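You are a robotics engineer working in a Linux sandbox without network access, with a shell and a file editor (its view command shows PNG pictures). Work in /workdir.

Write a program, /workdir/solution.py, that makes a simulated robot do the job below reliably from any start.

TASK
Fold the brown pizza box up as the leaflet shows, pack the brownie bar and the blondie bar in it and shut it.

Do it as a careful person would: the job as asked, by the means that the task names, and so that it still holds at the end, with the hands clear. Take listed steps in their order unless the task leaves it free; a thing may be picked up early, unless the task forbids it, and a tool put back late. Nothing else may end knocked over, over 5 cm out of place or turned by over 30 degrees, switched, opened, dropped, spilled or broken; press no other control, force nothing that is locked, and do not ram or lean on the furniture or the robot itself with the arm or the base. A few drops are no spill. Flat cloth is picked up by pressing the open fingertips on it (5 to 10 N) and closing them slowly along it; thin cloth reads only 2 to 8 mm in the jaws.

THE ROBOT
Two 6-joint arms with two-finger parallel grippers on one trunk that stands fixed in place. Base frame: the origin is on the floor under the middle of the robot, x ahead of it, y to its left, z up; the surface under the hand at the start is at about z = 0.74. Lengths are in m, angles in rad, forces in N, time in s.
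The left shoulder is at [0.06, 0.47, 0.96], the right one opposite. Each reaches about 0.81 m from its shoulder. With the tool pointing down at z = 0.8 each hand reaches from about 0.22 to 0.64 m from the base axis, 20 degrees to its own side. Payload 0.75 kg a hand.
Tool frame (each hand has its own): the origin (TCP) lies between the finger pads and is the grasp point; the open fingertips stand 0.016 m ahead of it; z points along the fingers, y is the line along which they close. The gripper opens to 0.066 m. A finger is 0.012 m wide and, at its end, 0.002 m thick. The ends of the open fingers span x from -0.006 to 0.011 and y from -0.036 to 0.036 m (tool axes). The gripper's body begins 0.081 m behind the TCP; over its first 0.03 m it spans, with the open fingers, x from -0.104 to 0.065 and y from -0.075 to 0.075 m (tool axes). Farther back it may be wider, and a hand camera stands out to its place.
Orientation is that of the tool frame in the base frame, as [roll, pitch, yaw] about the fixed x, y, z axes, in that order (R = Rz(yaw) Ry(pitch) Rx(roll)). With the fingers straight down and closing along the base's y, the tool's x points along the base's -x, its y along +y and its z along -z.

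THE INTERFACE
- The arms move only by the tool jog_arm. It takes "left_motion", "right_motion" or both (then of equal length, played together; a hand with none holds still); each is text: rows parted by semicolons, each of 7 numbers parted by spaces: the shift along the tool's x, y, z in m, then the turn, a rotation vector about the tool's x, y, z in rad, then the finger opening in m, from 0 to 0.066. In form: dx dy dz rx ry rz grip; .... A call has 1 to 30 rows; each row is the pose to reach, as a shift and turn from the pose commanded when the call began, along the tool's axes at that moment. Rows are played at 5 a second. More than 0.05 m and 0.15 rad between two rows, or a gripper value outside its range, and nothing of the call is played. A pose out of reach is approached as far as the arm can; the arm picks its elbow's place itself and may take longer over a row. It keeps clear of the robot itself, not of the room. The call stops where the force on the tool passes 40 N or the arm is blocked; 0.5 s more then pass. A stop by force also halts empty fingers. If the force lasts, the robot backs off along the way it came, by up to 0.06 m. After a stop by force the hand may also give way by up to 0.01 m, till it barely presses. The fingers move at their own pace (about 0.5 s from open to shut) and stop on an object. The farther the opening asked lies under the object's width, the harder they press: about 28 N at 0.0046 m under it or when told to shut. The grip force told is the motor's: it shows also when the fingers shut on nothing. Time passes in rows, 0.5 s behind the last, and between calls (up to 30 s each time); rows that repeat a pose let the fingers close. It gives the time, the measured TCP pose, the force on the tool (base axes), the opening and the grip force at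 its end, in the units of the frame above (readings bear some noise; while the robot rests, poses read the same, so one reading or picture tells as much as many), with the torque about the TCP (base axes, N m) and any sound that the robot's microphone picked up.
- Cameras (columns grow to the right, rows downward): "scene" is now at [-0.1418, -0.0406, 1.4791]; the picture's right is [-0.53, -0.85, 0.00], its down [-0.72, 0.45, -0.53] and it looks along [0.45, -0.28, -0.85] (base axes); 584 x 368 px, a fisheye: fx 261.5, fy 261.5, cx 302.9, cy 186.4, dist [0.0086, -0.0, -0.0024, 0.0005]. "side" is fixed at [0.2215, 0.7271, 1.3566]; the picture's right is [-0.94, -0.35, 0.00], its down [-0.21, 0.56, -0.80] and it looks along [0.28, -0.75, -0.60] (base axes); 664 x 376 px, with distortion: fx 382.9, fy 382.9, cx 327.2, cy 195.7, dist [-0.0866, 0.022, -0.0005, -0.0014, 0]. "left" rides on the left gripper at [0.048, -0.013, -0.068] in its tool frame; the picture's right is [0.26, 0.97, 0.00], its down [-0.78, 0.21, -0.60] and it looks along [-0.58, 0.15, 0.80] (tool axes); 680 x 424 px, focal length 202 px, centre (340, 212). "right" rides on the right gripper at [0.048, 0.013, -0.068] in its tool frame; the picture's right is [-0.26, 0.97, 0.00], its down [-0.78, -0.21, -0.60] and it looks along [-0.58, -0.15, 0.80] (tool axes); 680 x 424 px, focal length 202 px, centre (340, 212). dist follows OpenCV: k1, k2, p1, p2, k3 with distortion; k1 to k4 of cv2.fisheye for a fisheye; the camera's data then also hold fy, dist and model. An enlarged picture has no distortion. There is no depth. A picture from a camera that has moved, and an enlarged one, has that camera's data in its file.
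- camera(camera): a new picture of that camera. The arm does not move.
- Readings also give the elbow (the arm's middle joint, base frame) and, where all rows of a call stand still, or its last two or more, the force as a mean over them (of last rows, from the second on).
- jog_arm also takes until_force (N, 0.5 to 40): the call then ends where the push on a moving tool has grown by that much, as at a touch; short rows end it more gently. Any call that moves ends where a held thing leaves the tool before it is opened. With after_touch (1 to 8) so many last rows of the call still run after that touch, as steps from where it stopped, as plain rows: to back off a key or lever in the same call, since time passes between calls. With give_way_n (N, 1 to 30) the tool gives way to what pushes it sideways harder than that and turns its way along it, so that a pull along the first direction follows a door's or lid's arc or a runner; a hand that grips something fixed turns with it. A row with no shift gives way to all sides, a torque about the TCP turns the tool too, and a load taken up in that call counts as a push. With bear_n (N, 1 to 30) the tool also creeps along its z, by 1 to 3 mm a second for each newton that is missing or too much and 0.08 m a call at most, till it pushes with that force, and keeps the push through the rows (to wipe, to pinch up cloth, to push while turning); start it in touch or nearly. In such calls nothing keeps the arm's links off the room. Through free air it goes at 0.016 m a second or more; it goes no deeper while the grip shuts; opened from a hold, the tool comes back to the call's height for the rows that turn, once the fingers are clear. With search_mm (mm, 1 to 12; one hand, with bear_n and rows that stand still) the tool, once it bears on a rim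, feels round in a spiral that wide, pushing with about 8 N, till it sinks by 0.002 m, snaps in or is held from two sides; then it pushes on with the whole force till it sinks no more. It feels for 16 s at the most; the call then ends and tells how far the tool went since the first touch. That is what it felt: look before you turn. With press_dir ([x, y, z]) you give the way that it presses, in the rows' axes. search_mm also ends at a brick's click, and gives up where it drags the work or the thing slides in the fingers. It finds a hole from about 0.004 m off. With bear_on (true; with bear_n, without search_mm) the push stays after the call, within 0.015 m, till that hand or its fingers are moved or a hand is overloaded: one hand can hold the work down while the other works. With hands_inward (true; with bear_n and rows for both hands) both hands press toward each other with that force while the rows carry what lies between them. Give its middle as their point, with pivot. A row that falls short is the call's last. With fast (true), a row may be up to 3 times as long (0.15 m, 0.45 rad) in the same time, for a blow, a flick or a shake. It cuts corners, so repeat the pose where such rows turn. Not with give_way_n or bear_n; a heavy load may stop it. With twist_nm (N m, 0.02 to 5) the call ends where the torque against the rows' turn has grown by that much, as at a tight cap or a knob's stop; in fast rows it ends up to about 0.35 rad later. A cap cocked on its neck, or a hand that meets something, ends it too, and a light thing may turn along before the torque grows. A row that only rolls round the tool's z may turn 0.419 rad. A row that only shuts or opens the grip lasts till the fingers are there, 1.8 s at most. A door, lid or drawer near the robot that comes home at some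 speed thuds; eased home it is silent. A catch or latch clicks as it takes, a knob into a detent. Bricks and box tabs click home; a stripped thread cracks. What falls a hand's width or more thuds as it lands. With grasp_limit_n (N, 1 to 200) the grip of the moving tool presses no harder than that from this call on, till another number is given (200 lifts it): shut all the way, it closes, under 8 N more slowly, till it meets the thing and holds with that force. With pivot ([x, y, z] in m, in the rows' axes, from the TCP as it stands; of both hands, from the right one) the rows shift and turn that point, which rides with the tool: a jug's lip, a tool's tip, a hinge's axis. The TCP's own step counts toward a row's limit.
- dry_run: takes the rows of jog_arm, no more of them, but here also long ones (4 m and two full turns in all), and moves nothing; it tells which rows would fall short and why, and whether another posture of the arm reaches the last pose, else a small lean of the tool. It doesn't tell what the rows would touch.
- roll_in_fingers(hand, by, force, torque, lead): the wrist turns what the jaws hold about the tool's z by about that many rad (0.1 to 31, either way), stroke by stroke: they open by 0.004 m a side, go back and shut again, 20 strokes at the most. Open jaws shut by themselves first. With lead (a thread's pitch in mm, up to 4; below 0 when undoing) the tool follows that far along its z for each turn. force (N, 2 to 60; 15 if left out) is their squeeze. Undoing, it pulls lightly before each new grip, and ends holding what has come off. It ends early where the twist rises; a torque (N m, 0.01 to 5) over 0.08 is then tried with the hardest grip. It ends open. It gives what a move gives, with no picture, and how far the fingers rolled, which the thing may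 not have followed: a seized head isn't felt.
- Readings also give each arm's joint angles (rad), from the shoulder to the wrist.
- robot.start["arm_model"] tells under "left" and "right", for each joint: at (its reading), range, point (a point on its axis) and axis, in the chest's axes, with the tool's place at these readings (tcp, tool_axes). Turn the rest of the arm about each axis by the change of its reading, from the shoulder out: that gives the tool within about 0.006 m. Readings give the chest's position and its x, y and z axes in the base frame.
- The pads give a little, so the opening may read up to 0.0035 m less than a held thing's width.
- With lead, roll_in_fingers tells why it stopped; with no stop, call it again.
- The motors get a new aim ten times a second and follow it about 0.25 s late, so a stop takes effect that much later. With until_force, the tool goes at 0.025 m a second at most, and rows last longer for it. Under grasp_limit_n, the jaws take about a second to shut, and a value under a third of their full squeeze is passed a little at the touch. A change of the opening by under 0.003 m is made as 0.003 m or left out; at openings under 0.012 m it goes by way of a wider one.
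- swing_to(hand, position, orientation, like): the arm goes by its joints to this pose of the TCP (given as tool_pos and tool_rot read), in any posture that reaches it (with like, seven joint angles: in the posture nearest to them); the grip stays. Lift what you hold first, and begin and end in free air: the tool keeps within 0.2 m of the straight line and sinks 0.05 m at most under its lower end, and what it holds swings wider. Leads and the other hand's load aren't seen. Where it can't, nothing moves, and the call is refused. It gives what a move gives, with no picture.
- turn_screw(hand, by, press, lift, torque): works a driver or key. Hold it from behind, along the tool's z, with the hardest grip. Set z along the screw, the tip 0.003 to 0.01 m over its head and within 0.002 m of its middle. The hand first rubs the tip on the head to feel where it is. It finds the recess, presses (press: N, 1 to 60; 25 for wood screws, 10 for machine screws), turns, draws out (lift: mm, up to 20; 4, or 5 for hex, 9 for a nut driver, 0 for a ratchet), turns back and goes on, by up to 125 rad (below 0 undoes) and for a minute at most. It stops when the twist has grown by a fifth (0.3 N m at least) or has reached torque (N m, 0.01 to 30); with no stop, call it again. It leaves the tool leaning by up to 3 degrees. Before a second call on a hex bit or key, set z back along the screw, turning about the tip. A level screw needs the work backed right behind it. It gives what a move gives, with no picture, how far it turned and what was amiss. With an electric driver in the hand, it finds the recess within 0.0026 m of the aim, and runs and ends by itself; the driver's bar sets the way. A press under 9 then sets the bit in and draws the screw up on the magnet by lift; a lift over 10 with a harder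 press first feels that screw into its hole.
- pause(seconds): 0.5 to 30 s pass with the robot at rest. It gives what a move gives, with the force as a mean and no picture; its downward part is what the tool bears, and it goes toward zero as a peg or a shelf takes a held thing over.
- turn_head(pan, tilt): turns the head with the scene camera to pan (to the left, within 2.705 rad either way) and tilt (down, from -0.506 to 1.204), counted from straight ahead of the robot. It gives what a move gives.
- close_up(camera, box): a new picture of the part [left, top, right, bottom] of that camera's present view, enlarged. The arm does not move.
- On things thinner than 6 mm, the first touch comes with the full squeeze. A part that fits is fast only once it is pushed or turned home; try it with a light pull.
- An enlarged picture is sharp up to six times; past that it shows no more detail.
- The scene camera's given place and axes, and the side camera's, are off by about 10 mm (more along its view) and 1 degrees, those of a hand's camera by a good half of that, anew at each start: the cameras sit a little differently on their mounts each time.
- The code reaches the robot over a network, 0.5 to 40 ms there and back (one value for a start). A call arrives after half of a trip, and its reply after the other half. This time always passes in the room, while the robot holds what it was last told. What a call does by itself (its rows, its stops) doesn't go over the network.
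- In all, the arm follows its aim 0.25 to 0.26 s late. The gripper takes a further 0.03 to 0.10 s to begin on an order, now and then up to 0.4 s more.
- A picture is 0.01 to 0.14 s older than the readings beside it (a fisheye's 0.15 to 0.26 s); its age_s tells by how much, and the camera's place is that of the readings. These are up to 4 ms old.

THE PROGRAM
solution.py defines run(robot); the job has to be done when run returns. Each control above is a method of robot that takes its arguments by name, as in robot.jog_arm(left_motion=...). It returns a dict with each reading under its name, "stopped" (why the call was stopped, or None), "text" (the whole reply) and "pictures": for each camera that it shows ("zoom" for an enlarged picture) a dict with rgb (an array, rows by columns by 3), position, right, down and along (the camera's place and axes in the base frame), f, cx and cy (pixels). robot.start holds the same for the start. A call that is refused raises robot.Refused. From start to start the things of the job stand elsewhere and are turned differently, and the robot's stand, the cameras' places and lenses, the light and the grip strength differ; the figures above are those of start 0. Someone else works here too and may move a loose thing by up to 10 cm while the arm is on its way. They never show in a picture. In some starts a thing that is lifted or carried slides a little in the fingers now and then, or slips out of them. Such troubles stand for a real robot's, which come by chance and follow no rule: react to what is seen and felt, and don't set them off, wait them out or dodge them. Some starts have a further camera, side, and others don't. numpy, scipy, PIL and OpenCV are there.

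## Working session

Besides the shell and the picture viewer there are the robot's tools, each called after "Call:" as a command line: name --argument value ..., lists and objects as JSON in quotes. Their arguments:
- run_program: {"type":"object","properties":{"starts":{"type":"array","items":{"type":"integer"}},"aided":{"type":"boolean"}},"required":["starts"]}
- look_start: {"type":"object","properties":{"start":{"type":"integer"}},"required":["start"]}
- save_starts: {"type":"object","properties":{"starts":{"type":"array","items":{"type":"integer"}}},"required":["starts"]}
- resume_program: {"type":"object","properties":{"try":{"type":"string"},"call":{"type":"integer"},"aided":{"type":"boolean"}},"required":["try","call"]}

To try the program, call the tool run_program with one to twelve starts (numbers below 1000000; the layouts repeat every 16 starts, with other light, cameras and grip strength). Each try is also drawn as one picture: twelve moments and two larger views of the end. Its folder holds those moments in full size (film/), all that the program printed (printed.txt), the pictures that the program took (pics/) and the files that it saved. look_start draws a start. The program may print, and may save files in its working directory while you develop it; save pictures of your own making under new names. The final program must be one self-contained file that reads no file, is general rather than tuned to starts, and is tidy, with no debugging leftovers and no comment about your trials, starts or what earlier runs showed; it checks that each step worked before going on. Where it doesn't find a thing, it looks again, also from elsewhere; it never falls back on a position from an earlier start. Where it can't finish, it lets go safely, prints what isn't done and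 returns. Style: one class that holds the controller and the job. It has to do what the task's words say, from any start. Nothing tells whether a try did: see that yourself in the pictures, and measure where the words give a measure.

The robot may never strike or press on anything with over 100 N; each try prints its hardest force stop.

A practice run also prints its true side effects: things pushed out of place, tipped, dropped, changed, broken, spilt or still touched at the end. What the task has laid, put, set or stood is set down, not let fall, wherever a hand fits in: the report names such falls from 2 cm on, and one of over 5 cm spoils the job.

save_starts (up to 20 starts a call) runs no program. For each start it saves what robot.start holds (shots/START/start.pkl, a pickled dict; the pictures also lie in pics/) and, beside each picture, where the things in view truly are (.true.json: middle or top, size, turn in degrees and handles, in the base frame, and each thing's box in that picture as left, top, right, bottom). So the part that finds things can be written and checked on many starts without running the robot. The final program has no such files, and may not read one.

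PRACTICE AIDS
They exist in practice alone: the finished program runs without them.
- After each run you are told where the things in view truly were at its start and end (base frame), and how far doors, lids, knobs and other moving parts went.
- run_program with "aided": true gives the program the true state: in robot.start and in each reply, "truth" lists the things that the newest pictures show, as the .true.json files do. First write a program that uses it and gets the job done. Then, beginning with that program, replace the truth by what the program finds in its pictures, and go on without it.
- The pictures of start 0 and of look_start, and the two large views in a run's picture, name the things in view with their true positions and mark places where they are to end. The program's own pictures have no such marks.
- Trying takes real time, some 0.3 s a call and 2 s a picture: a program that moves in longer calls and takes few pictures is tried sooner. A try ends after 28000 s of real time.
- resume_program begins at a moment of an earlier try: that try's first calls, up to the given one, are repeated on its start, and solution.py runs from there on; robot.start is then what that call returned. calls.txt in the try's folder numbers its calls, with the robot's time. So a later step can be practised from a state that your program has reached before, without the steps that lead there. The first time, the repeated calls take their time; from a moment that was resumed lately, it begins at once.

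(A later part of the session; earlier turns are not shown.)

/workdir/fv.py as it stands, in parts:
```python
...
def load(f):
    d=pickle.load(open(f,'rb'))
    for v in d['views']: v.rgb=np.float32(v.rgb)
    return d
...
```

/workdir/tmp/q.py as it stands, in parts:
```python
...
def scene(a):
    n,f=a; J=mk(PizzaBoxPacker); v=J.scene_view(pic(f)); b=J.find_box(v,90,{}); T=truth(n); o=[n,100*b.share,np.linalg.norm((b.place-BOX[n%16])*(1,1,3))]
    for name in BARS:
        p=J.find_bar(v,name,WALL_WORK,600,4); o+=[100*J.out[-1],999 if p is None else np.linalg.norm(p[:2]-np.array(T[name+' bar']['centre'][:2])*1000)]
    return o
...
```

```bash
cd /workdir && sed -n 1400,1646p job.py; cat sab.py; cat lg.py
```

```text
                    self.park(arm)
            point, axes = self.in_box(place)
            self.travel(plan.arm, point + height * Z, axes @ plan.take, grip=OPEN, height=height if arm is plan.arm else 90)
            arm = plan.arm
            self.settle(arm)
            seen = self.find_bar(self.hand_view(arm), name, place, 180, 1.5)
            if seen is None:
                place, height, arm = self.spot_bar(name), 80, None
                continue
            change = seen - place
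            change[2] = (change[2] + 90) % 180 - 90
            place = place + change
            if np.linalg.norm(change) > (40 if height > 40 else 10):
                height = 80
            elif height > 40:
                height = 36
            elif self.grip_bar(arm, place, plan.take):
                return plan
            else:
                height = 80
        raise Setback(f'the {name} bar could not be picked up')

    def grip_bar(self, arm, place, grasp):
        point, axes = self.in_box(place)
        self.line(arm, point + 30 * Z, axes @ grasp)
        self.line(arm, point + max(8, 36 * abs(grasp[2, 1])) * Z, step=8)
        self.settle(arm)
        self.limit_grip(arm, 4)
        self.line(arm, grip=0)
        self.line(arm, rows=6)
        self.play()
        self.note(f"gripped {self.reading[arm.name + '_grip_width']} {self.reading[arm.name + '_grip_force']}", arm, TIP, point)
        if self.holds_bar(arm):
            self.line(arm, point + 30 * Z, step=6)
            self.play()
        if not self.holds_bar(arm):
            self.line(arm, grip=OPEN, rows=3)
        return self.holds_bar(arm)

    def move_bar(self, name, place, planner):
        """Takes a bar to where the planner says; returns where it is then seen."""
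        plan = self.pick_bar(name, place, planner)
        arm, (point, axes) = plan.arm, self.in_box(plan.goal)
        self.travel(arm, point + 70 * Z, axes @ plan.put, height=75)
        self.settle(arm, tries=1)
        if self.holds_bar(arm):
            self.line(arm, point + 24 * Z, step=12)
            self.settle(arm, tries=1)
            self.line(arm, point + (8 + 15 * abs(plan.put[1, 2])) * Z, step=4)
            self.line(arm, rows=2)
            self.play()
            self.note('down', arm, TIP, point)
        self.line(arm, grip=61, rows=4)
        self.line(arm, rows=2)
        self.rise(arm, 80)
        self.limit_grip(arm, 200)
        self.line(arm, grip=OPEN)
        self.settle(arm, tries=1)
        if self.lies_inside(plan.goal):
            self.locate(arm)
        seen = self.find_bar(self.hand_view(arm), name, plan.goal, 150, 1.5)
        self.park(arm)
        return self.spot_bar(name) if seen is None else seen

    def clear_table(self):
        """Moves a bar aside if it lies where the blank is to be folded."""
        boxes = np.linspace(self.box, WALL_WORK, 6)
        outline = np.array(list(itertools.product(np.linspace(-0.5, 0.5, 5), repeat=2))) * BAR[:2]
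        for name in BARS:
            place = self.spot_bar(name)
            for attempt in itertools.count():
                gap = self.box_distance(place[:2] + outline @ turn(Z, place[2])[:2, :2].T, boxes).min()
                self.note(f'gap {gap:.0f}')
                if gap > 5:
                    break
                if attempt == 3:
                    raise Setback(f'the {name} bar is in the way')
                place = self.move_bar(name, place, lambda start: self.plan_move(start, self.free_places(start, boxes), 46))

    def lies_inside(self, place):
        point, axes = self.in_box(place)
        return (abs(point[:2]) + abs(axes[:2, :2]) @ BAR[:2] / 2 < 80).all()

    def plan_packing(self, place):
        """A way for a bar into the box or, if it lies too far off for that, to a nearer place."""
        slots = [v for v in (-30, 42) if all(abs(v - taken) > 55 for taken in self.packed.values())]
        return (self.plan_move(place, [self.box + turn(Z, self.box[2]) @ (0, v, 0) for v in slots], 26)
                or self.plan_move(place, self.free_places(place, [self.box]), 46))

    def pack(self):
        self.drag(LID_WORK, 30)
        for name in BARS:
            if name not in self.packed:
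                place = self.spot_bar(name)
                for attempt in itertools.count():
                    if self.lies_inside(place):
                        break
                    if attempt == 4:
                        raise Setback(f'the {name} bar is not in the box')
                    place = self.move_bar(name, place, self.plan_packing)
                self.note(f'packed {self.in_box(place)[0]} {place[2] - self.box[2]:.0f}')
                self.packed[name] = self.in_box(place)[0][1]

    # -------------------------------------------------------------- shutting

    def behind_lid(self, along, back, lid):
        point, axes = self.on_panel('lid', (0, 146.7 + along), {'back': back, 'lid': lid})
        return point - 3 * axes[:, 2]

    def swing_lid(self):
        """Pushes the lid over from behind until its wings are in, while the right hand stops the box."""
        arm, stop = self.left, self.right
        back, lid = self.angles['back'], self.angles['lid']
        states = [state for state in LID_SWING if sum(state[1:]) > back + lid] or LID_SWING[-1:]
        if back + lid < 45:
            approach = self.behind_lid(182, back, lid) + np.array([(0, 40, 30), (0, 14, -30), (0, -12, -24)])
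        else:
            outward = sin(back + lid) * V - cos(back + lid) * Z
            approach = self.behind_lid(states[0][0], back, lid) + np.outer((45, 25, 8), outward)
        self.travel(arm, approach[0], self.facing(arm, -V * sin(55) - Z * cos(55), U), grip=0)
        self.line(arm, approach[1])
        self.travel(stop, np.array([0, -125.0, 60]), self.facing(stop, V * sin(52) - Z * cos(52), U), grip=OPEN)
        self.settle(arm, stop, tries=1)
        self.line(stop, np.array([0, -110.0, 26]))
        self.line(stop, np.array([0, -98.0, 26]), step=4)
        self.line(arm, approach[2])
        for state in states:
            self.line(arm, self.behind_lid(*state), step=10 if state[2] < 50 else 6)
            if state[2] == 45:
                self.line(arm, rows=2)
                self.play()
                self.note('wings', arm, TIP, self.behind_lid(*state))
                if (self.pose(arm, TIP)[0] - self.behind_lid(*state)) @ unit(V + Z) > 8:
                    raise Setback('the wings did not go in')
        self.play()
        self.angles.update(back=90.0, lid=64.0)

    def straddle(self, lid, flap, above=0):
        """The right hand's pose with one fingertip on the lid and the other on its flap."""
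        spots = (self.on_panel(name, (0, v), {'lid': lid, 'flap': flap}) for name, v in (('lid', 294), ('flap', 357)))
        return self.astride(*(point - axes[:, 2] + above * Z for point, axes in spots))

    def tuck_flap(self):
        """The right jaws take the lid over, squeeze its flap in and bring both down, while the left hand
        backs the box."""
        stop, arm, flap = self.left, self.right, self.angles['flap']
        self.line(arm, np.array([0, -135.0, 45]))
        self.line(arm, np.array([0, -135.0, 130]))
        self.line(arm, **self.straddle(64, flap, 35))
        self.settle(arm, tries=1)
        self.line(arm, **self.straddle(64, flap, 8), step=10)
        self.line(arm, **self.straddle(68, flap + 4), step=5)
        self.play()
        self.note('landed', arm, TIP, self.straddle(68, flap + 4)['point'])
        for point in ((0, 50, 105), (0, 125, 70), (0, 115, 38)):
            self.line(stop, np.array(point), step=14)
        self.settle(stop, tries=1)
        self.line(stop, np.array([0, 96.5, 38]), force=-1.5 * V, step=4)
        self.play()
        self.note('backed', stop)
        for state in ((68, 85), (69, 100), (71, 111), (75, 113), (81, 110)):
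            self.line(arm, **self.straddle(*state), force=1.5 * V, rows=3)
        self.play()
        self.note('tucked', arm, TIP, self.straddle(*state)['point'])
        for lid, tilt, grip in ((82, 20, 42), (82, 8, OPEN), (86, 8, OPEN), (90, 8, OPEN)):
            way = cos(tilt) * V + sin(tilt) * Z
            point = self.behind_lid(148, 90, lid) - 2 * Z - way * grip / 2
            self.line(arm, point, self.facing(arm, np.cross(way, U), way), grip=grip, rows=3)
        self.settle(arm, tries=3)
        self.call('pause', seconds=4)
        self.note('pressed', arm, TIP, point)
        self.line(stop, rows=4)
        self.line(stop, np.array([0, 130.0, 50]), step=6)
        self.line(stop, np.array([0, 200.0, 100]))
        self.play()
        self.line(arm, point + 25 * Z, step=6)
        self.line(arm, np.array([0, -170.0, 170]))
        self.park(stop)
        self.angles.update(back=88.0, lid=92.0, flap=88.0)

    def shut(self):
        if self.angles['back'] + self.angles['lid'] < 120:
            self.fold_lid()
        self.swing_lid()
        self.tuck_flap()
        self.look(LID_STATES)
        if self.angles['back'] + self.angles['lid'] < 175:
            raise Setback('the lid does not stay shut')

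    # --------------------------------------------------------------- the job

    def prepare(self):
        """Finds the blank, makes room for it and brings it within easy reach of both arms."""
        self.survey(90)
        self.calibrate()
        self.clear_table()
        start = self.box
        self.drag(WALL_WORK, 14)
        if np.linalg.norm(self.box[:2] - start[:2]) > 100:
            self.park(*self.arms)
            self.calibrate()

    def stages(self):
        """The job in the leaflet's order: what is done, by which method, and in which states that may leave the folds."""
        def either(part, high):
            return [sweep(f'{which} {part}', 0, high) for which in SIDES]

        flap = sweep('flap', 0, 70)
        return [('finding the box', self.prepare, []),
                ('raising the side walls', self.raise_sides, either('side', 85)),
                ('folding the front ears in', self.fold_front_ears, either('front ear', 80)),
                ('locking the front wall', self.lock_front, [[LOCKED, *FRONT_STATES[1:]]]),
                ('folding the back ears in', self.fold_back_ears, either('back ear', 86)),
                ('raising the back wall', self.raise_lid, [AJAR_STATES]),
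                ('folding the wings and the flap in', self.fold_lid, [LID_STATES[-4:], *either('wing', 92), flap]),
                ('packing the bars', self.pack, [LID_STATES[-4:]]),
                ('shutting the lid', self.shut, [LID_STATES, [{'flap': 62}, {'flap': 88}]])]

    def persist(self, step, unknowns):
        """Does a stage. After a setback the hands draw back, the box is found anew and the stage goes on."""
        for attempt in range(5):
            try:
                if attempt:
                    self.withdraw()
                if attempt and unknowns:
                    self.find_anew(*unknowns)
                return step()
            except (Setback, self.robot.Refused) as trouble:
                self.note(f'SETBACK {trouble}')
                last = trouble
        raise Setback(last)

    def run(self, first=0):
        stages = self.stages()
        for number, (_, step, unknowns) in enumerate(stages):
            if number < first:  # dev
                continue  # dev
            try:
                self.persist(step, unknowns)
                self.save(f'stage{number}')
            except Setback as trouble:
                print(f'Not done ({trouble}):', ', '.join(what for what, _, _ in stages[number:]))
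                break
        try:
            self.withdraw()
        except (Setback, self.robot.Refused) as trouble:
            print(f'The hands could not be parked ({trouble}).')
"""recovery tests: a setback at chosen moments"""
from dev import *
PLANS={0:['shift0','shift1'],1:['wings'],2:['after_swing'],3:['peak:fold_ear:front','peak:fold_ear:back'],4:['held','peak:fold_lid_part:wing'],
       5:['tucked'],6:['peak:crease_side:side','front up','pinch '],7:['gripped','down','landed']}
class Sab(Dev):
    def __init__(s,robot,state=None,todo=None):
        super().__init__(robot,state)
        s.todo=list(PLANS[int(os.getcwd().split('start')[-1])%8] if todo is None else todo)
    def due(s,k):
        if k in s.todo: s.todo.remove(k); print('SABOTAGE',k); return True
    def hold(s,*a,**k):
        if s.due('shift0') or ('pry_side' in where_all() and s.due('shift1')): s.box=s.box+(-45,70,6)
        return super().hold(*a,**k)
    def bend(s,name,goal,peak,stroke):
        if 'wing' in name and 'wings' in s.todo and 'shut' not in where_all(): goal,peak=76,135
        return super().bend(name,goal,peak,stroke)
    def tuck_flap(s):
        if s.due('after_swing'): raise Setback('test')
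        return super().tuck_flap()
    def note(s,tag,*a,**k):
        super().note(tag,*a,**k)
        for t in list(s.todo):
            p=t.split(':')
            if tag.startswith(p[0]) and (len(p)==1 or p[1] in where_all() and p[2] in sys._getframe(1).f_locals.get('name','')) and s.due(t): raise Setback('test')
def where_all():
    f=sys._getframe(1); names=[]
    while f: names.append(f.f_code.co_name); f=f.f_back
    return names
"""lg.py RUNGLOB [first-last stage]: compact log; fits only where a fold is off by >9 deg or unsure"""
import sys,re,glob
lo,hi=(map(int,sys.argv[2].split('-')) if len(sys.argv)>2 else (0,9))
quiet=len(sys.argv)>3
for d in sorted(glob.glob('/workdir/runs/'+sys.argv[1]+'*')):
    print('==',d.split('/')[-1]); st=0
    for l in open(d+'/log.txt'):
        l=re.sub(r'\s+',' ',l.strip()); l=l.replace('[ ','[').replace('. ',' ').replace('.]',']').replace(' ]',']')
        if l.startswith('CHECKPOINT'):
            st=int(l.split()[1][5:])+1
            if lo<=st-1<=hi: print(l)
            continue
        if not lo<=st<=hi: continue
        if re.match(r'\d+ of \d+|level|lag|true-seen|\[',l): continue
        if l.startswith('fit#'):
            bad=[m for m in re.findall(r'(\w+):(-?\d+)/(-?\d+)',l) if abs(int(m[1])-int(m[2]))>9]
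            if not bad and 'UNSURE' not in l: continue
            l=' '.join(l.split()[:3])+(' UNSURE ' if 'UNSURE' in l else ' ')+' '.join(f'{a}:{b}/{c}' for a,b,c in bad)
        elif quiet and not re.match('SETBACK|STOPPED|LEAFLET|Not done|Trace|The |.*Error',l): continue
        print(' ',re.sub(r' BOX \[.*?\]','',l)[:150])
```

```bash
cd /workdir && python3 lg.py 064_start50 7-9; python3 lg.py 064_start49 8-9;  python3 lg.py 064_start55 7-9; cat dev.py
```

```text
== 064_start50
  brownie 0.93 [306 -320 10] back=26 flap=66
  brownie 0.91 [307.5 -323 10.5]
  brownie 0.90 [309 -323 10.5]
  gripped 0.0425 4.5 err [2.4 1.7 11.7]
  STOPPED 313 move_bar/pack stopped in row 18 (right hand): the held thing left the tool; the commanded pose is now th
  brownie 0.93 [406.6 -81.1 12]
  packed [-6.4 -43.8 0] -0
  blondie 0.98 [446 -324 2]
  blondie 0.94 [450.5 -327 0]
  blondie 0.92 [452 -327 0]
  gripped 0.0495 3.8 err [-0.4 4.2 8.2]
  down err [-0 2.6 9.4]
  blondie 0.94 [394.8 7.2 12]
  packed [1.9 46.7 0] 0
CHECKPOINT stage7 call 346 t 726.1 cpu 35
  wings err [-0.7 2.1 -0.6] back=90 lid=49 FBE=90 NBE=90
  SABOTAGE after_swing
  SETBACK test lid=68
  box 0.57 [398 -8 12] back=43 lid=33 NBE=86
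  fit#368 find_anew 197/307 back:90/21 lid:85/39 flap:15/66
  landed err [1.3 0.4 -0.6] top=86 back=0 lid=18 FBE=77 FW=89
  backed [0.2 95.7 38.6] lid=9 FW=87
  tucked err [1.1 2 3.1]
  pressed err [-0.8 0 -0.8]
  TEXT ["left hand out of reach, approached as far as the arm can: row 10 (row 10: the arm can't take that pose from this posture; short by 0.007 m and 
  fit#387 shut 11/221 UNSURE back:98/0 lid:79/1 flap:81/65 FBE:91/77
  SETBACK the box is not where it was lid=1 FW=91
  box 0.74 [342 -244 12.6]
  WARN lean left 8 0.6 look/find_anew
  WARN lean left 12 0.9 look/find_anew
  WARN lean left 17 1.2 look/find_anew
  SETBACK a pose is out of reach
  box 0.75 [338 -228 10.6]
  SETBACK a pose is out of reach
  box 0.75 [338 -228 10.6]
  SETBACK a pose is out of reach
  Not done (a pose is out of reach): shutting the lid
== 064_start49
  STOPPED 375 pinch_fold/fold_lid_part stopped in row 22 (left hand): the held thing left the tool; the commanded pose is now the
  peak err [0.9 -0.2 -1.4] back=17 lid=-6 flap=52
  peak err [-4.3 -2.3 0.9] back=13 lid=-5 flap=-22 NW=155
  fit#388 pinch_fold 617/747 flap:51/-6
  fit#391 hover 627/770 flap:50/-6
  peak err [0.9 -1.9 5.5] lid=-8 FW=152 NW=93 TILT 1
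  fit#396 pinch_fold 623/749 flap:49/3
  fit#399 hover 633/774 flap:29/3
  peak err [-0.6 -0.9 -1] back=7 lid=-2 flap=115 FW=91
  STOPPED 406 swing_lid/shut stopped in row 30 (left hand): the force on the tool passed its limit at 45 N (the reading
  SETBACK stopped in row 30 (left hand): the force on the tool passed its limit at 45 N (the readings are from after the stop); the commanded pose is no
  box 0.79 [402 -36 15]
  STOPPED 425 swing_lid/shut stopped in row 30 (left hand): the force on the tool passed its limit at 46 N (the reading
  SETBACK stopped in row 30 (left hand): the force on the tool passed its limit at 46 N (the readings are from after the stop); the commanded pose is no
  box 0.80 [402 -36 14.9]
  STOPPED 444 swing_lid/shut stopped in row 30 (left hand): the force on the tool passed its limit at 45 N (the reading
  SETBACK stopped in row 30 (left hand): the force on the tool passed its limit at 45 N (the readings are from after the stop); the commanded pose is no
  box 0.80 [402 -36 14.9]
  STOPPED 463 swing_lid/shut stopped in row 30 (left hand): the force on the tool passed its limit at 62 N (the reading
  SETBACK stopped in row 30 (left hand): the force on the tool passed its limit at 62 N (the readings are from after the stop); the commanded pose is no
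  box 0.79 [402 -36 14.9]
  STOPPED 482 swing_lid/shut stopped in row 30 (left hand): the force on the tool passed its limit at 40 N (the reading
  SETBACK stopped in row 30 (left hand): the force on the tool passed its limit at 40 N (the readings are from after the stop); the commanded pose is no
  Not done (stopped in row 30 (left hand): the force on the tool passed its limit at 40 N (the readings are from after the stop); the commanded pose is 
== 064_start55
  brownie 0.92 [294 -308 18] back=27 lid=-2 flap=65
  brownie 0.93 [292.5 -312.5 18]
  brownie 0.93 [292.5 -312.5 18]
  gripped 0.0449 3.1 err [-2.1 -0.8 7.1]
  SABOTAGE gripped
  SETBACK test
  box 0.85 [410 -36 5]
  brownie 0.92 [290 -308 18]
  brownie 0.93 [290 -312.5 18]
  brownie 0.92 [291.5 -312.5 18]
  gripped 0.0449 3.0 err [-4.3 0.1 6.7]
  down err [0 0.8 8.9]
  SABOTAGE down
  SETBACK test
  box 0.76 [406 -36 4.4]
  brownie 0.92 [418 -64 10]
  packed [3.2 -29.4 0] -0
  blondie 0.96 [514 -284 18]
  blondie 0.92 [515.5 -287 16.5]
  blondie 0.91 [515.5 -287 16.5]
  gripped 0.0492 4.7 err [3.2 4.2 11.2]
  down err [1.7 0.8 11.6]
  blondie 0.94 [400.4 5.6 10.5]
  packed [-0.3 43.3 0] -0
CHECKPOINT stage7 call 380 t 779.7 cpu 37
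  wings err [1.5 2.3 -0.8] back=90 lid=48 FBE=90 NBE=90
  landed err [2.7 0.6 1.4] lid=68
  SABOTAGE landed
  SETBACK test
  box 0.58 [406 -36 8.5] back=46 lid=38 NBE=87
  fit#404 find_anew 269/326 back:88/34 lid:94/40 flap:84/66
  landed err [3.3 0.1 3.5] back=1 lid=114 FBE=135 FW=108 NBE=134 NW=110 TILT 4
  HIGH 410 tuck_flap/tuck_flap left [5 8 32] [0 -2 0]
  backed [14.6 91.1 60.8] back=3 FW=112
  tucked err [1.3 3.3 1.1]
  pressed err [-0.3 -1 -0.5]
  fit#424 shut 42/233 UNSURE back:97/11 flap:88/65
  SETBACK the box is not where it was back=11 lid=84 FBE=88 FW=92 NS=91 NBE=87 NW=91
  box 0.61 [326 72 24.5]
  fit#441 find_anew 24/162 UNSURE back:88/11 flap:81/67
  SETBACK the box is not where it was lid=78 flap=67
  box 0.59 [326 52 50.5]
  fit#458 find_anew 555/665 flap:79/67
  wings err [-0.8 -27.7 66.3] top=84 lid=113 flap=92 FBE=137 FW=107 NW=107
  SETBACK the wings did not go in
  box 0.64 [406 -12 11.9] back=13 lid=66 flap=67 FBE=88 FW=92 NW=91
  wings err [-0.1 0.4 -1] back=53 lid=93 FBE=162 FW=110 NBE=149 NW=123
  landed err [3.5 0.7 1.1] back=63 lid=98 FBE=172 FW=105 NBE=172 NW=104
  backed [-2 96.3 36.8] back=39 lid=113 FW=102 NW=100
  tucked err [3.7 3.1 5.1] lid=124 flap=111 FW=111 NS=89 NW=111
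  HIGH 504 tuck_flap/tuck_flap right [-9 -4 32] [0 0 0]
  HIGH 505 tuck_flap/tuck_flap right [-7 -3 35] [0 0 0]
  pressed err [3.7 0.9 1.2] top=28 inner=102 back=48 lid=126 flap=97 FS=85 FW=124 NS=85 NW=124
  HIGH 507 tuck_flap/tuck_flap right [-5 -2 33] [0 0 0]
  fit#516 shut 282/516 top:88/37 back:106/49 lid:80/124 flap:88/108 FBE:90/172 FW:90/107 NBE:92/172 NW:91/107
  SETBACK the box is not where it was front=88 top=37 inner=84 lid=124 flap=108 FW=107 NW=107
  Not done (the box is not where it was): shutting the lid
"""dev harness: truth, checkpoints"""
import pickle,sys,time,os,traceback
from job import *
np.set_printoptions(precision=1,suppress=True,linewidth=220)
def nm(n):
    n=n.replace('brown pizza box ','').replace('left','near').replace('right','far').replace('lid wing','wing').replace('lid flap','flap')
    return {'front wall':'front','wall top':'top','inner wall':'inner','back wall':'back'}.get(n,n)
SHORT=lambda n:''.join(w[0] for w in n.split()).upper() if ' ' in n else n
def where():
    f=sys._getframe(1); names=[]
    while f: names.append(f.f_code.co_name); f=f.f_back
    return '/'.join([n for n in names if n not in('note_lean','solve','queue','line','play','settle','call','jog_arm','travel','swing','rise','warn','persist','run','bend','hover') and n[0] not in '_<'][:2])
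class Dev(PizzaBoxPacker):
    d=np.zeros(3)
    def __init__(s,robot,state=None):
        s.mock=(type(robot).__name__=='Mock'); s.n=0; s.truth={}; s.shots=[]; s.shown={}
        super().__init__(robot); s.absorb(robot.start)
        if state:
            s.__dict__.update(pickle.load(open('/workdir/runs/'+state+'.pkl','rb'))); s.shown={}; s.absorb(robot.start); s.mock=(type(robot).__name__=='Mock')
            if s.mock:
                for a in s.arms: robot.put(a.name,a.sent)
                s.reading=robot.st
            s.n0=s.n
    def resync(s):
        for a in s.arms: a.aim=s.joints(a); a.sent=a.aim-JOINT_SAG; a.force=NONE; a.grip=1000*s.reading[a.name+'_grip_width']
        if not s.mock: s.angles.update(s.true_angles())
    def absorb(s,r):
        for t in r.get('truth') or []: s.truth[nm(t['name'])]=t
    def call(s,control,**a):
        s.n+=1; r=super().call(control,**a); s.absorb(r)
        if r.get('stopped'): print('STOPPED',s.n,where(),r['stopped'][:90])
        if not s.mock:
            if control=='jog_arm':
                for a_ in s.arms:
                    F=np.array(r[a_.name+'_force'])
                    if np.linalg.norm(F)>33: print('HIGH',s.n,where(),a_.name,F.round(),a_.force.round())
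            if (L:=s.truth.get('leaflet')):
                c=np.array([*L['centre'][:2],L['yaw']/200])
                if abs(c-s.__dict__.setdefault('leaf',c)).max()>.002: print('LEAFLET moved',s.n,where(),(c-s.leaf)*1000); s.leaf=c
            for l in r.get('text','').split('\n'):
                if 'lick' in l or 'thud' in l: print('SOUND',s.n,l[:100])
        if control=='jog_arm' and ('short' in r.get('text','') or 'clear' in r.get('text','')): print('TEXT',[l for l in r['text'].split('\n') if 'short' in l or 'clear' in l])
        return r
    def save(s,name):
        print('CHECKPOINT',name,'call',s.n,'t',s.reading['clock'],'cpu',round(time.process_time()),flush=True)
        pickle.dump({k:v for k,v in s.__dict__.items() if k not in('robot','reading','shots')},open(name+'.pkl','wb'))
    def true_box(s):
        t=s.truth['brown pizza box']; y=t['yaw']; a=None
        for n in('back','front'):
            if n in s.truth and a is None:
                ax=s.truth[n]['axis']; a=np.degrees(np.arctan2(ax[1],ax[0])); a=(a+90)%180-90
        y=y+90*np.round((a-y)/90)
        if abs(a-y)<.6: y=a
        return np.array([t['centre'][0]*1000,t['centre'][1]*1000,y])
    def true_angles(s): return {n:s.truth[n]['now'] for n in PANELS if n in s.truth and 'now' in s.truth[n]}
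    def fit(s,views,box,angles,*a):
        if s.mock: return SimpleNamespace(views=views,box=s.box,angles=s.angles,good=200,expected=200,share=1,score=1,cover=0)
        return super().fit(views,box,angles,*a)
    def box_view(s): return s.overview if s.mock else super().box_view()
    def queue(s,arm,joints,grip,force):
        super().queue(arm,joints,grip,NONE if s.mock else force); arm.force=force
        if s.mock and not s.__dict__.get('quick'):
            from mock import cloud
            from scipy.spatial import cKDTree
            G=np.stack(np.meshgrid(np.arange(-142,143,6.),np.arange(-204,376,6.),[0.]),-1).reshape(-1,3); k=blank_panel(G).astype(int)-1; G,k=G[k>=0],k[k>=0]
            A,S=panel_poses(s.box,s.angles); P=np.einsum('nij,nj->ni',A[k],G)+S[k]
            d,i=cKDTree(P).query(cloud(joints+arm.offsets,arm.sign,grip,False)); j=d.argmin()
            if d[j]<6: print('WARN box',arm.name,list(PANELS)[k[i[j]]].replace(' ','_'),round(d[j]),where())
    def find_bar(s,view,name,*a):
        t=s.truth.get(name+' bar'); tr=t and np.array([*np.array(t['centre'][:2])*1000,t['yaw']])
        if s.mock:
            B=s.__dict__.setdefault('mbars',{})
            if a[1]==150: B[name]=a[0]; print('WARN moved',name,a[0],s.robot.calls)
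            return B.get(name,tr)
        p=super().find_bar(view,name,*a)
        if t and p is not None and abs(tr-p).max()>8: print('   true-seen',tr-p)
        return p
    def holds_bar(s,arm): return (s.mock and sys._getframe(1).f_code.co_name!='withdraw') or super().holds_bar(arm)
    def opening(s,arm): return 5 if s.mock and sys._getframe(1).f_code.co_name=='roll_inner_wall' else super().opening(arm)
    def find_fingers(s,*a):
        if not s.mock: return super().find_fingers(*a)
    def adjust(s,*a):
        if s.mock: return 0
        return super().adjust(*a)
    def calibrate(s):
        super().calibrate()
        for arm in s.arms: print('  ',np.degrees(arm.offsets),arm.mount[:3],np.degrees(arm.mount[3:]))
    def find_box(s,view,turns,state):
        if s.mock: return SimpleNamespace(score=1,share=1,place=s.true_box() if turns==90 else s.box)
        return super().find_box(view,turns,state)
    def free_places(s,*a):
        if not s.mock: return super().free_places(*a)
        top=s.from_above
        def clean(*b):
            t=top(*b); x,y=np.moveaxis(t.places,-1,0); on=(x+y>250)&(x-y<872+(s.robot.n!=9)*100) if s.robot.n in(3,9,14) else (y>-500)&(x>230)
            t.light=1.*on; t.yellow=t.red=0*t.light
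            for n in BARS:
                p=s.find_bar(None,n,0,0); t.light[(abs((t.places-p[:2])@turn(Z,p[2])[:2,:2])<BAR[:2]/2+6).all(-1)]=0
            return t
        s.from_above=clean; r=super().free_places(*a); del s.from_above; return r
    def interpret(s,views,choices,slack):
        if s.mock and choices:
            f=sys._getframe(3); f=f.f_back if f.f_code.co_name=='hover' else f; who=f.f_code.co_name; k=next(iter(choices[0][0])); n=f.f_locals.get('attempt',0)
            s.angles.update({'pry':{k if k!='front' else 'inner':25*n},'crease_side':{k:85},'raise_front':{'front':50},
                'pry_lid':{'flap':26*n,'lid':7*n},'raise_back':dict(back=30,lid=8,flap=0)}.get(who,choices[0][0]))
        return super().interpret(views,choices,slack)
    def note_lean(s,arm,m):
        d=np.degrees(np.linalg.norm(m[3:])/30); k=(arm.name,where()); L=s.__dict__.setdefault('leans',{})
        if d>L.get(k,0)+3: L[k]=d; print('WARN lean',arm.name,round(d),round(np.linalg.norm(m[:3]),1),where())
    def note_fit(s,views,fit,choices,slack):
        if s.mock: return
        small=[SimpleNamespace(**{**vars(v),'rgb':np.float16(v.rgb)}) for v in views]
        pickle.dump(dict(views=small,choices=choices,slack=slack,locked=s.locked,box=s.truth and s.true_box(),angles=s.true_angles(),est=s.box.copy(),est_angles=dict(s.angles),who=where()),open(f'fit{s.n:03d}.pkl','wb'))
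        o=[f'  fit#{s.n} {sys._getframe(3).f_code.co_name} {fit.good}/{fit.expected}','' if fit.share>=.5 else 'UNSURE','dbox',fit.box-s.box]
        if s.truth:
            A=s.true_angles(); o+=['true-fit',s.true_box()-fit.box,' '.join(f'{SHORT(k)}:{fit.angles[k]:.0f}/{A[k]:.0f}' for k in A if abs(fit.angles[k]-A[k])>2.5 or abs(fit.angles[k]-s.angles[k])>4)]
        else: o+=[' '.join(f'{SHORT(k)}:{v:.0f}' for k,v in fit.angles.items() if abs(v-s.angles[k])>4)]
        print(*o,flush=True)
    def note(s,tag,arm=None,tip=TIP,goal=None):
        o=[tag]
        if arm is not None:
            p=s.pose(arm,tip)[0]; o+=[p] if goal is None else ['err',p-goal]
        if s.truth:
            A=s.true_angles(); o.append(' '.join(f'{SHORT(k)}={v:.0f}' for k,v in A.items() if abs(v-s.shown.get(k,0))>1.5))
            s.shown.update({k:v for k,v in A.items() if abs(v-s.shown.get(k,0))>1.5})
            d=s.true_box()-s.box
            if abs(d-s.d).max()>1.0: o+=['BOX',d]; s.d=d
            if s.truth['brown pizza box'].get('tilt'): o+=['TILT',s.truth['brown pizza box']['tilt']]
        print(*o,flush=True)
def logged(robot,f):
    if type(robot).__name__=='Mock': return f()
    import contextlib
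    with open('log.txt','w',buffering=1) as o,contextlib.redirect_stdout(o):
        try: f()
        except Exception: traceback.print_exc(file=o); raise
    L=open('log.txt').read().split('\n'); print(sum('SETBACK' in l for l in L),'setbacks',*[l for l in L if 'Not done' in l])
```

```bash
cd /workdir && ls runs/064_start50 | head -60; sed -n 300,320p runs/064_start50/calls.txt | cut -c1-260; grep -h "gripped" runs/0[456]*/log.txt | awk '{print $2,$3,$5,$6,$7,$8}' | sort | head -100 | column -c 200; grep -l "move_bar.*held thing" runs/*/log.txt
```

```text
calls.txt
film
film.png
fit056.pkl
fit062.pkl
fit069.pkl
fit075.pkl
fit082.pkl
fit087.pkl
fit095.pkl
fit101.pkl
fit109.pkl
fit113.pkl
fit119.pkl
fit122.pkl
fit128.pkl
fit131.pkl
fit138.pkl
fit144.pkl
fit165.pkl
fit172.pkl
fit178.pkl
fit186.pkl
fit192.pkl
fit207.pkl
fit210.pkl
fit218.pkl
fit221.pkl
fit228.pkl
fit231.pkl
fit238.pkl
fit241.pkl
fit248.pkl
fit256.pkl
fit259.pkl
fit264.pkl
fit267.pkl
fit272.pkl
fit275.pkl
fit280.pkl
fit283.pkl
fit288.pkl
fit291.pkl
fit296.pkl
fit319.pkl
fit344.pkl
fit368.pkl
fit387.pkl
log.txt
pics
printed.txt
solution.py
stage0.pkl
stage1.pkl
stage2.pkl
stage3.pkl
stage4.pkl
stage5.pkl
stage6.pkl
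stage7.pkl
300 666.1 s pause
301 666.1 s camera
302 668.5 s jog_arm
303 669.2 s jog_arm
304 669.2 s camera
305 670.7 s jog_arm
306 671.4 s jog_arm
307 671.4 s camera
308 673.1 s jog_arm
309 673.8 s jog_arm
310 674.6 s jog_arm
311 678.0 s jog_arm
312 679.3 s jog_arm
313 683.8 s jog_arm
314 684.7 s jog_arm
315 686.9 s jog_arm
316 687.6 s jog_arm
317 688.5 s jog_arm
318 688.5 s camera
319 688.5 s close_up
320 688.6 s camera
runs/052_start16/log.txt
runs/064_start50/log.txtbash: column: command not found
```

```bash
cd /workdir && python3 - <<'E'
import json,glob
for f in sorted(glob.glob('shots/*/pics/*scene.true.json'))[:40]:
    d=json.load(open(f)); L=d if isinstance(d,list) else d.get('things',d)
    print(f.split('/')[1],[ (t['name'][:7],t.get('size')) for t in L if 'bar' in t['name']])
E
```

```text
0 [('brownie', [0.121, 0.051, 0.02]), ('blondie', [0.121, 0.051, 0.02])]
1 [('brownie', [0.121, 0.051, 0.02]), ('blondie', [0.121, 0.051, 0.02])]
10 [('brownie', [0.121, 0.051, 0.02]), ('blondie', [0.121, 0.051, 0.02])]
1000 [('brownie', [0.121, 0.051, 0.02]), ('blondie', [0.121, 0.051, 0.02])]
1002 [('brownie', [0.121, 0.051, 0.02]), ('blondie', [0.121, 0.051, 0.02])]
1003 [('brownie', [0.121, 0.051, 0.02]), ('blondie', [0.121, 0.051, 0.02])]
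1004 [('brownie', [0.121, 0.051, 0.02]), ('blondie', [0.121, 0.051, 0.02])]
1005 [('brownie', [0.121, 0.051, 0.02]), ('blondie', [0.121, 0.051, 0.02])]
1006 [('brownie', [0.121, 0.051, 0.02]), ('blondie', [0.121, 0.051, 0.02])]
1007 [('brownie', [0.121, 0.051, 0.02]), ('blondie', [0.121, 0.051, 0.02])]
1011 [('brownie', [0.121, 0.051, 0.02]), ('blondie', [0.121, 0.051, 0.02])]
1017 [('brownie', [0.121, 0.051, 0.02]), ('blondie', [0.121, 0.051, 0.02])]
1019 [('brownie', [0.121, 0.051, 0.02]), ('blondie', [0.121, 0.051, 0.02])]
1022 [('brownie', [0.121, 0.051, 0.02]), ('blondie', [0.121, 0.051, 0.02])]
1027 [('brownie', [0.121, 0.051, 0.02]), ('blondie', [0.121, 0.051, 0.02])]
1033 [('brownie', [0.121, 0.051, 0.02]), ('blondie', [0.121, 0.051, 0.02])]
1038 [('brownie', [0.121, 0.051, 0.02]), ('blondie', [0.121, 0.051, 0.02])]
1043 [('brownie', [0.121, 0.051, 0.02]), ('blondie', [0.121, 0.051, 0.02])]
1049 [('brownie', [0.121, 0.051, 0.02]), ('blondie', [0.121, 0.051, 0.02])]
1054 [('brownie', [0.121, 0.051, 0.02]), ('blondie', [0.121, 0.051, 0.02])]
1059 [('brownie', [0.121, 0.051, 0.02]), ('blondie', [0.121, 0.051, 0.02])]
1065 [('brownie', [0.121, 0.051, 0.02]), ('blondie', [0.121, 0.051, 0.02])]
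1070 [('brownie', [0.121, 0.051, 0.02]), ('blondie', [0.121, 0.051, 0.02])]
11 [('brownie', [0.121, 0.051, 0.02]), ('blondie', [0.121, 0.051, 0.02])]
12 [('brownie', [0.121, 0.051, 0.02]), ('blondie', [0.121, 0.051, 0.02])]
13 [('brownie', [0.121, 0.051, 0.02]), ('blondie', [0.121, 0.051, 0.02])]
14 [('brownie', [0.121, 0.051, 0.02]), ('blondie', [0.121, 0.051, 0.02])]
15 [('brownie', [0.121, 0.051, 0.02]), ('blondie', [0.121, 0.051, 0.02])]
2 [('brownie', [0.121, 0.051, 0.02]), ('blondie', [0.121, 0.051, 0.02])]
3 [('brownie', [0.121, 0.051, 0.02]), ('blondie', [0.121, 0.051, 0.02])]
4 [('brownie', [0.121, 0.051, 0.02]), ('blondie', [0.121, 0.051, 0.02])]
5 [('brownie', [0.121, 0.051, 0.02]), ('blondie', [0.121, 0.051, 0.02])]
6 [('brownie', [0.121, 0.051, 0.02]), ('blondie', [0.121, 0.051, 0.02])]
7 [('brownie', [0.121, 0.051, 0.02]), ('blondie', [0.121, 0.051, 0.02])]
8 [('brownie', [0.121, 0.051, 0.02]), ('blondie', [0.121, 0.051, 0.02])]
9 [('brownie', [0.121, 0.051, 0.02]), ('blondie', [0.121, 0.051, 0.02])]
```

```bash
cd /workdir && python3 - <<'E'
import glob,re
for f in sorted(glob.glob('runs/0[456]*/log.txt')):
    o=[];cur=''
    for l in open(f):
        m=re.match(r'(brownie|blondie) ',l)
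        if m: cur=m[1][:2]
        if l.startswith('gripped'):
            n=re.findall(r'-?\d+\.?\d*',l); o.append(f"{cur} {1000*float(n[0]):.1f} F{n[1]} y{n[3]} z{n[4]}")
        if 'held thing' in l and 'move_bar' in l: o.append('LOST')
    if o: print(f.split('/')[1],' | '.join(o))
E
grep -B6 -A8 "move_bar.*held thing" runs/052_start16/log.txt | cut -c1-170
```

```text
050_start1 br 41.0 F3.3 y1. z7.1 | br 45.0 F2.2 y-0.3 z6.7 | br 44.8 F2.7 y3. z10. | bl 49.1 F5.2 y-1.1 z7.3
050_start10 br 45.1 F3.0 y-1.6 z8.3 | bl 49.7 F3.5 y-0.4 z4.2
050_start14 br 42.3 F4.7 y-0.4 z6. | bl 52.2 F3.7 y0.6 z8.2 | br 44.7 F3.0 y-1.4 z9. | bl 49.1 F5.6 y1.8 z6.1
050_start2 br 45.2 F2.7 y-2.8 z7.1 | br 41.8 F3.6 y-3. z6.6 | bl 49.5 F4.0 y-1.6 z7.9
050_start3 br 42.7 F5.4 y-1.8 z12.2 | bl 49.4 F4.6 y-3. z5.2 | br 45.1 F2.9 y1.2 z9.3 | bl 49.1 F5.3 y2.4 z12.
050_start5 br 44.4 F2.5 y-1.1 z12. | bl 49.3 F4.2 y-0.8 z6.3
050_start7 br 42.2 F5.2 y1.1 z10.8 | bl 49.4 F4.6 y-0.9 z5.3
050_start9 br 44.9 F2.4 y-0.6 z9.1 | br 42.2 F5.7 y6.4 z8.6 | bl 49.4 F5.2 y2. z3.7 | bl 49.4 F4.6 y-0.6 z8.7 | bl 49.4 F4.3 y0.3 z6.7 | bl 49.4 F4.0 y0.2 z8.2 | bl 49.7 F4.8 y-2.3 z9. | bl 49.3 F4.0 y2.5 z10. | bl 49.4 F3.7 y1.8 z7.2 | bl 49.4 F4.1 y-0. z3.1 | bl 49.6 F4.3 y-0. z7.1 | bl 49.3 F4.5 y-0.2 z7.5 | bl 49.4 F4.2 y-1.7 z8.6 | bl 49.4 F4.2 y1.8 z8. | bl 49.4 F4.7 y-2.1 z9.3 | bl 49.4 F4.3 y1.4 z7.5 | bl 49.4 F3.8 y-6.8 z9.6 | bl 49.4 F4.3 y-0.1 z7.5 | bl 49.6 F3.9 y3.4 z6. | bl 49.2 F4.4 y1.9 z7.7 | bl 49.4 F4.3 y-1.1 z10.2 | bl 49.4 F4.0 y0.5 z7.1
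052_start16 br 42.2 F5.1 y1. z6.4 | LOST | br 42.9 F4.7 y-1.9 z7.5 | bl 49.2 F5.3 y2.7 z7.5 | bl 49.2 F5.4 y3.7 z9.8 | LOST | bl 49.6 F3.9 y-1. z6.1
052_start22 br 44.8 F2.3 y0.1 z11.5 | bl 49.2 F5.3 y0.3 z7.5
052_start24 br 44.4 F2.8 y-1.7 z11.5 | bl 49.6 F3.8 y-0.5 z6.
052_start25 br 45.3 F2.6 y-1.4 z9.2 | br 44.9 F2.3 y-1. z7.1 | bl 49.7 F3.5 y1.5 z4.
052_start28 br 44.6 F3.4 y-0.3 z7.6 | bl 50.3 F2.5 y1.4 z6.6
052_start29 br 42.6 F4.8 y0.5 z7.6 | bl 49.3 F4.5 y-1.4 z5.
054_start19 br 43.6 F3.3 y-1.2 z7.3 | bl 49.2 F4.4 y1.6 z12.7 | br 44.8 F3.3 y1.4 z4.8 | bl 49.2 F3.6 y2.3 z8.8
054_start30 br 44.7 F3.0 y5.1 z8.4 | br 44.7 F2.8 y-2.9 z10. | bl 50.8 F3.3 y2.8 z6.4
054_start35 br 44.9 F3.3 y-0.7 z7. | bl 49.6 F4.0 y-0.4 z3.5 | br 42.2 F5.1 y-0. z5.3 | bl 49.6 F3.5 y-1. z8.7
054_start37 br 41.2 F10.6 y-1.7 z8.1 | bl 49.3 F4.2 y-0.6 z5.7
054_start39 br 44.7 F2.6 y4.7 z14.9 | bl 49.3 F4.9 y4.5 z7.9
054_start41 br 45.4 F2.2 y-1. z7.4 | br 44.4 F2.9 y0.7 z7.3 | bl 49.4 F4.1 y-3.4 z9.1
054_start44 br 44.7 F2.6 y-1.9 z8. | bl 49.4 F4.0 y-2.5 z7.1
054_start46 br 41.3 F1.0 y-3.8 z10.6 | br 42.6 F5.0 y-0.9 z6. | br 42.9 F3.9 y-2.2 z10.3 | bl 52.2 F3.1 y0.9 z5.6
064_start48 br 45.9 F2.7 y-0.9 z6. | bl 49.0 F5.3 y1.2 z6.2 | br 42.0 F5.5 y-3.3 z12.3 | bl 49.3 F4.3 y-0.2 z5.8
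064_start49 br 45.4 F2.1 y-0.4 z8.2 | bl 49.6 F4.1 y2.2 z6.5
064_start50 br 42.5 F4.5 y1.7 z11.7 | LOST | bl 49.5 F3.8 y4.2 z8.2
064_start51 br 44.3 F3.6 y0.1 z7.9 | bl 49.3 F4.4 y-0. z5.3 | br 44.5 F3.6 y1.8 z7. | bl 49.3 F4.2 y2.9 z8.
064_start52 br 44.8 F2.9 y-1.3 z7.6 | bl 49.4 F3.8 y1. z8.6
064_start53 br 44.8 F2.6 y1.2 z5.9 | bl 49.2 F5.0 y-1.1 z8.2
064_start54 br 44.9 F2.2 y-2. z11.5 | bl 49.2 F5.7 y0.7 z6.2
064_start55 br 44.9 F3.1 y-0.8 z7.1 | br 44.9 F3.0 y0.1 z6.7 | bl 49.2 F4.7 y4.2 z11.2
  fit#285 pinch_fold 454/482  dbox [-2.8 -0.   0.2] true-fit [-3.9  0.6  0.3] flap:64/65 NW:95/91
CHECKPOINT stage6 call 286 t 655.7 cpu 39
brownie 0.92 [ 294. -288.   18.] back=20 lid=2 flap=65 BOX [-6.7 -4.6 -0.3]
brownie 0.91 [ 295.5 -292.5   16.5] 
brownie 0.89 [ 294.  -292.5   16.5] 
gripped 0.0422 5.1 err [-2.8  1.   6.4] 
STOPPED 300 move_bar/pack stopped in row 10 (right hand): the held thing left the tool; the commanded pose is now th
  fit#306 move_bar 490/543  dbox [-3.4 -6.6 -0.5] true-fit [-3.4  2.   0.2] NW:94/91
brownie 0.06 [ 316.7 -200.    16.5]  BOX [-2.5  3.3  0.2]
brownie 0.93 [ 314. -236.   18.] 
brownie 0.91 [ 317.  -239.    16.5] 
brownie 0.90 [ 315.5 -239.    16.5] 
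gripped 0.0429 4.7 err [-3.  -1.9  7.5] 
down err [ 0.6 -0.5  9.7] 
  fit#331 move_bar 474/509  dbox [-0.1  0.1  0. ] true-fit [-2.4  3.2  0.1] NW:95/91
--
blondie 0.88 [ 533. -294.    3.] 
gripped 0.0492 5.3 err [-0.7  2.7  7.5] 
STOPPED 348 grip_bar/pick_bar stopped in row 4 (right hand): the held thing left the tool; the commanded pose is now the
blondie 0.89 [ 531.5 -294.     3. ] 
blondie 0.89 [ 531.5 -294.     3. ] 
gripped 0.0492 5.4 err [-1.5  3.7  9.8] 
STOPPED 361 move_bar/pack stopped in row 6 (right hand): the held thing left the tool; the commanded pose is now the
  fit#367 move_bar 432/463  dbox [-1.   0.1 -0.1] true-fit [-1.   3.5  0.2] NW:95/91
blondie 0.00 [ 249.4 -143.1   88.5]  BOX [-0.1  4.4  0.2]
blondie 0.96 [ 526. -292.    6.] 
blondie 0.91 [ 530.5 -295.     6. ] 
blondie 0.87 [ 529. -295.    6.] 
gripped 0.0496 3.9 err [-0.6 -1.   6.1] 
down err [-0.  -0.1  8.6] 
  fit#392 move_bar 431/455  dbox [0.9 0.7 0. ] true-fit [-1.   3.7  0.2] lid:5/2 NW:94/91
```

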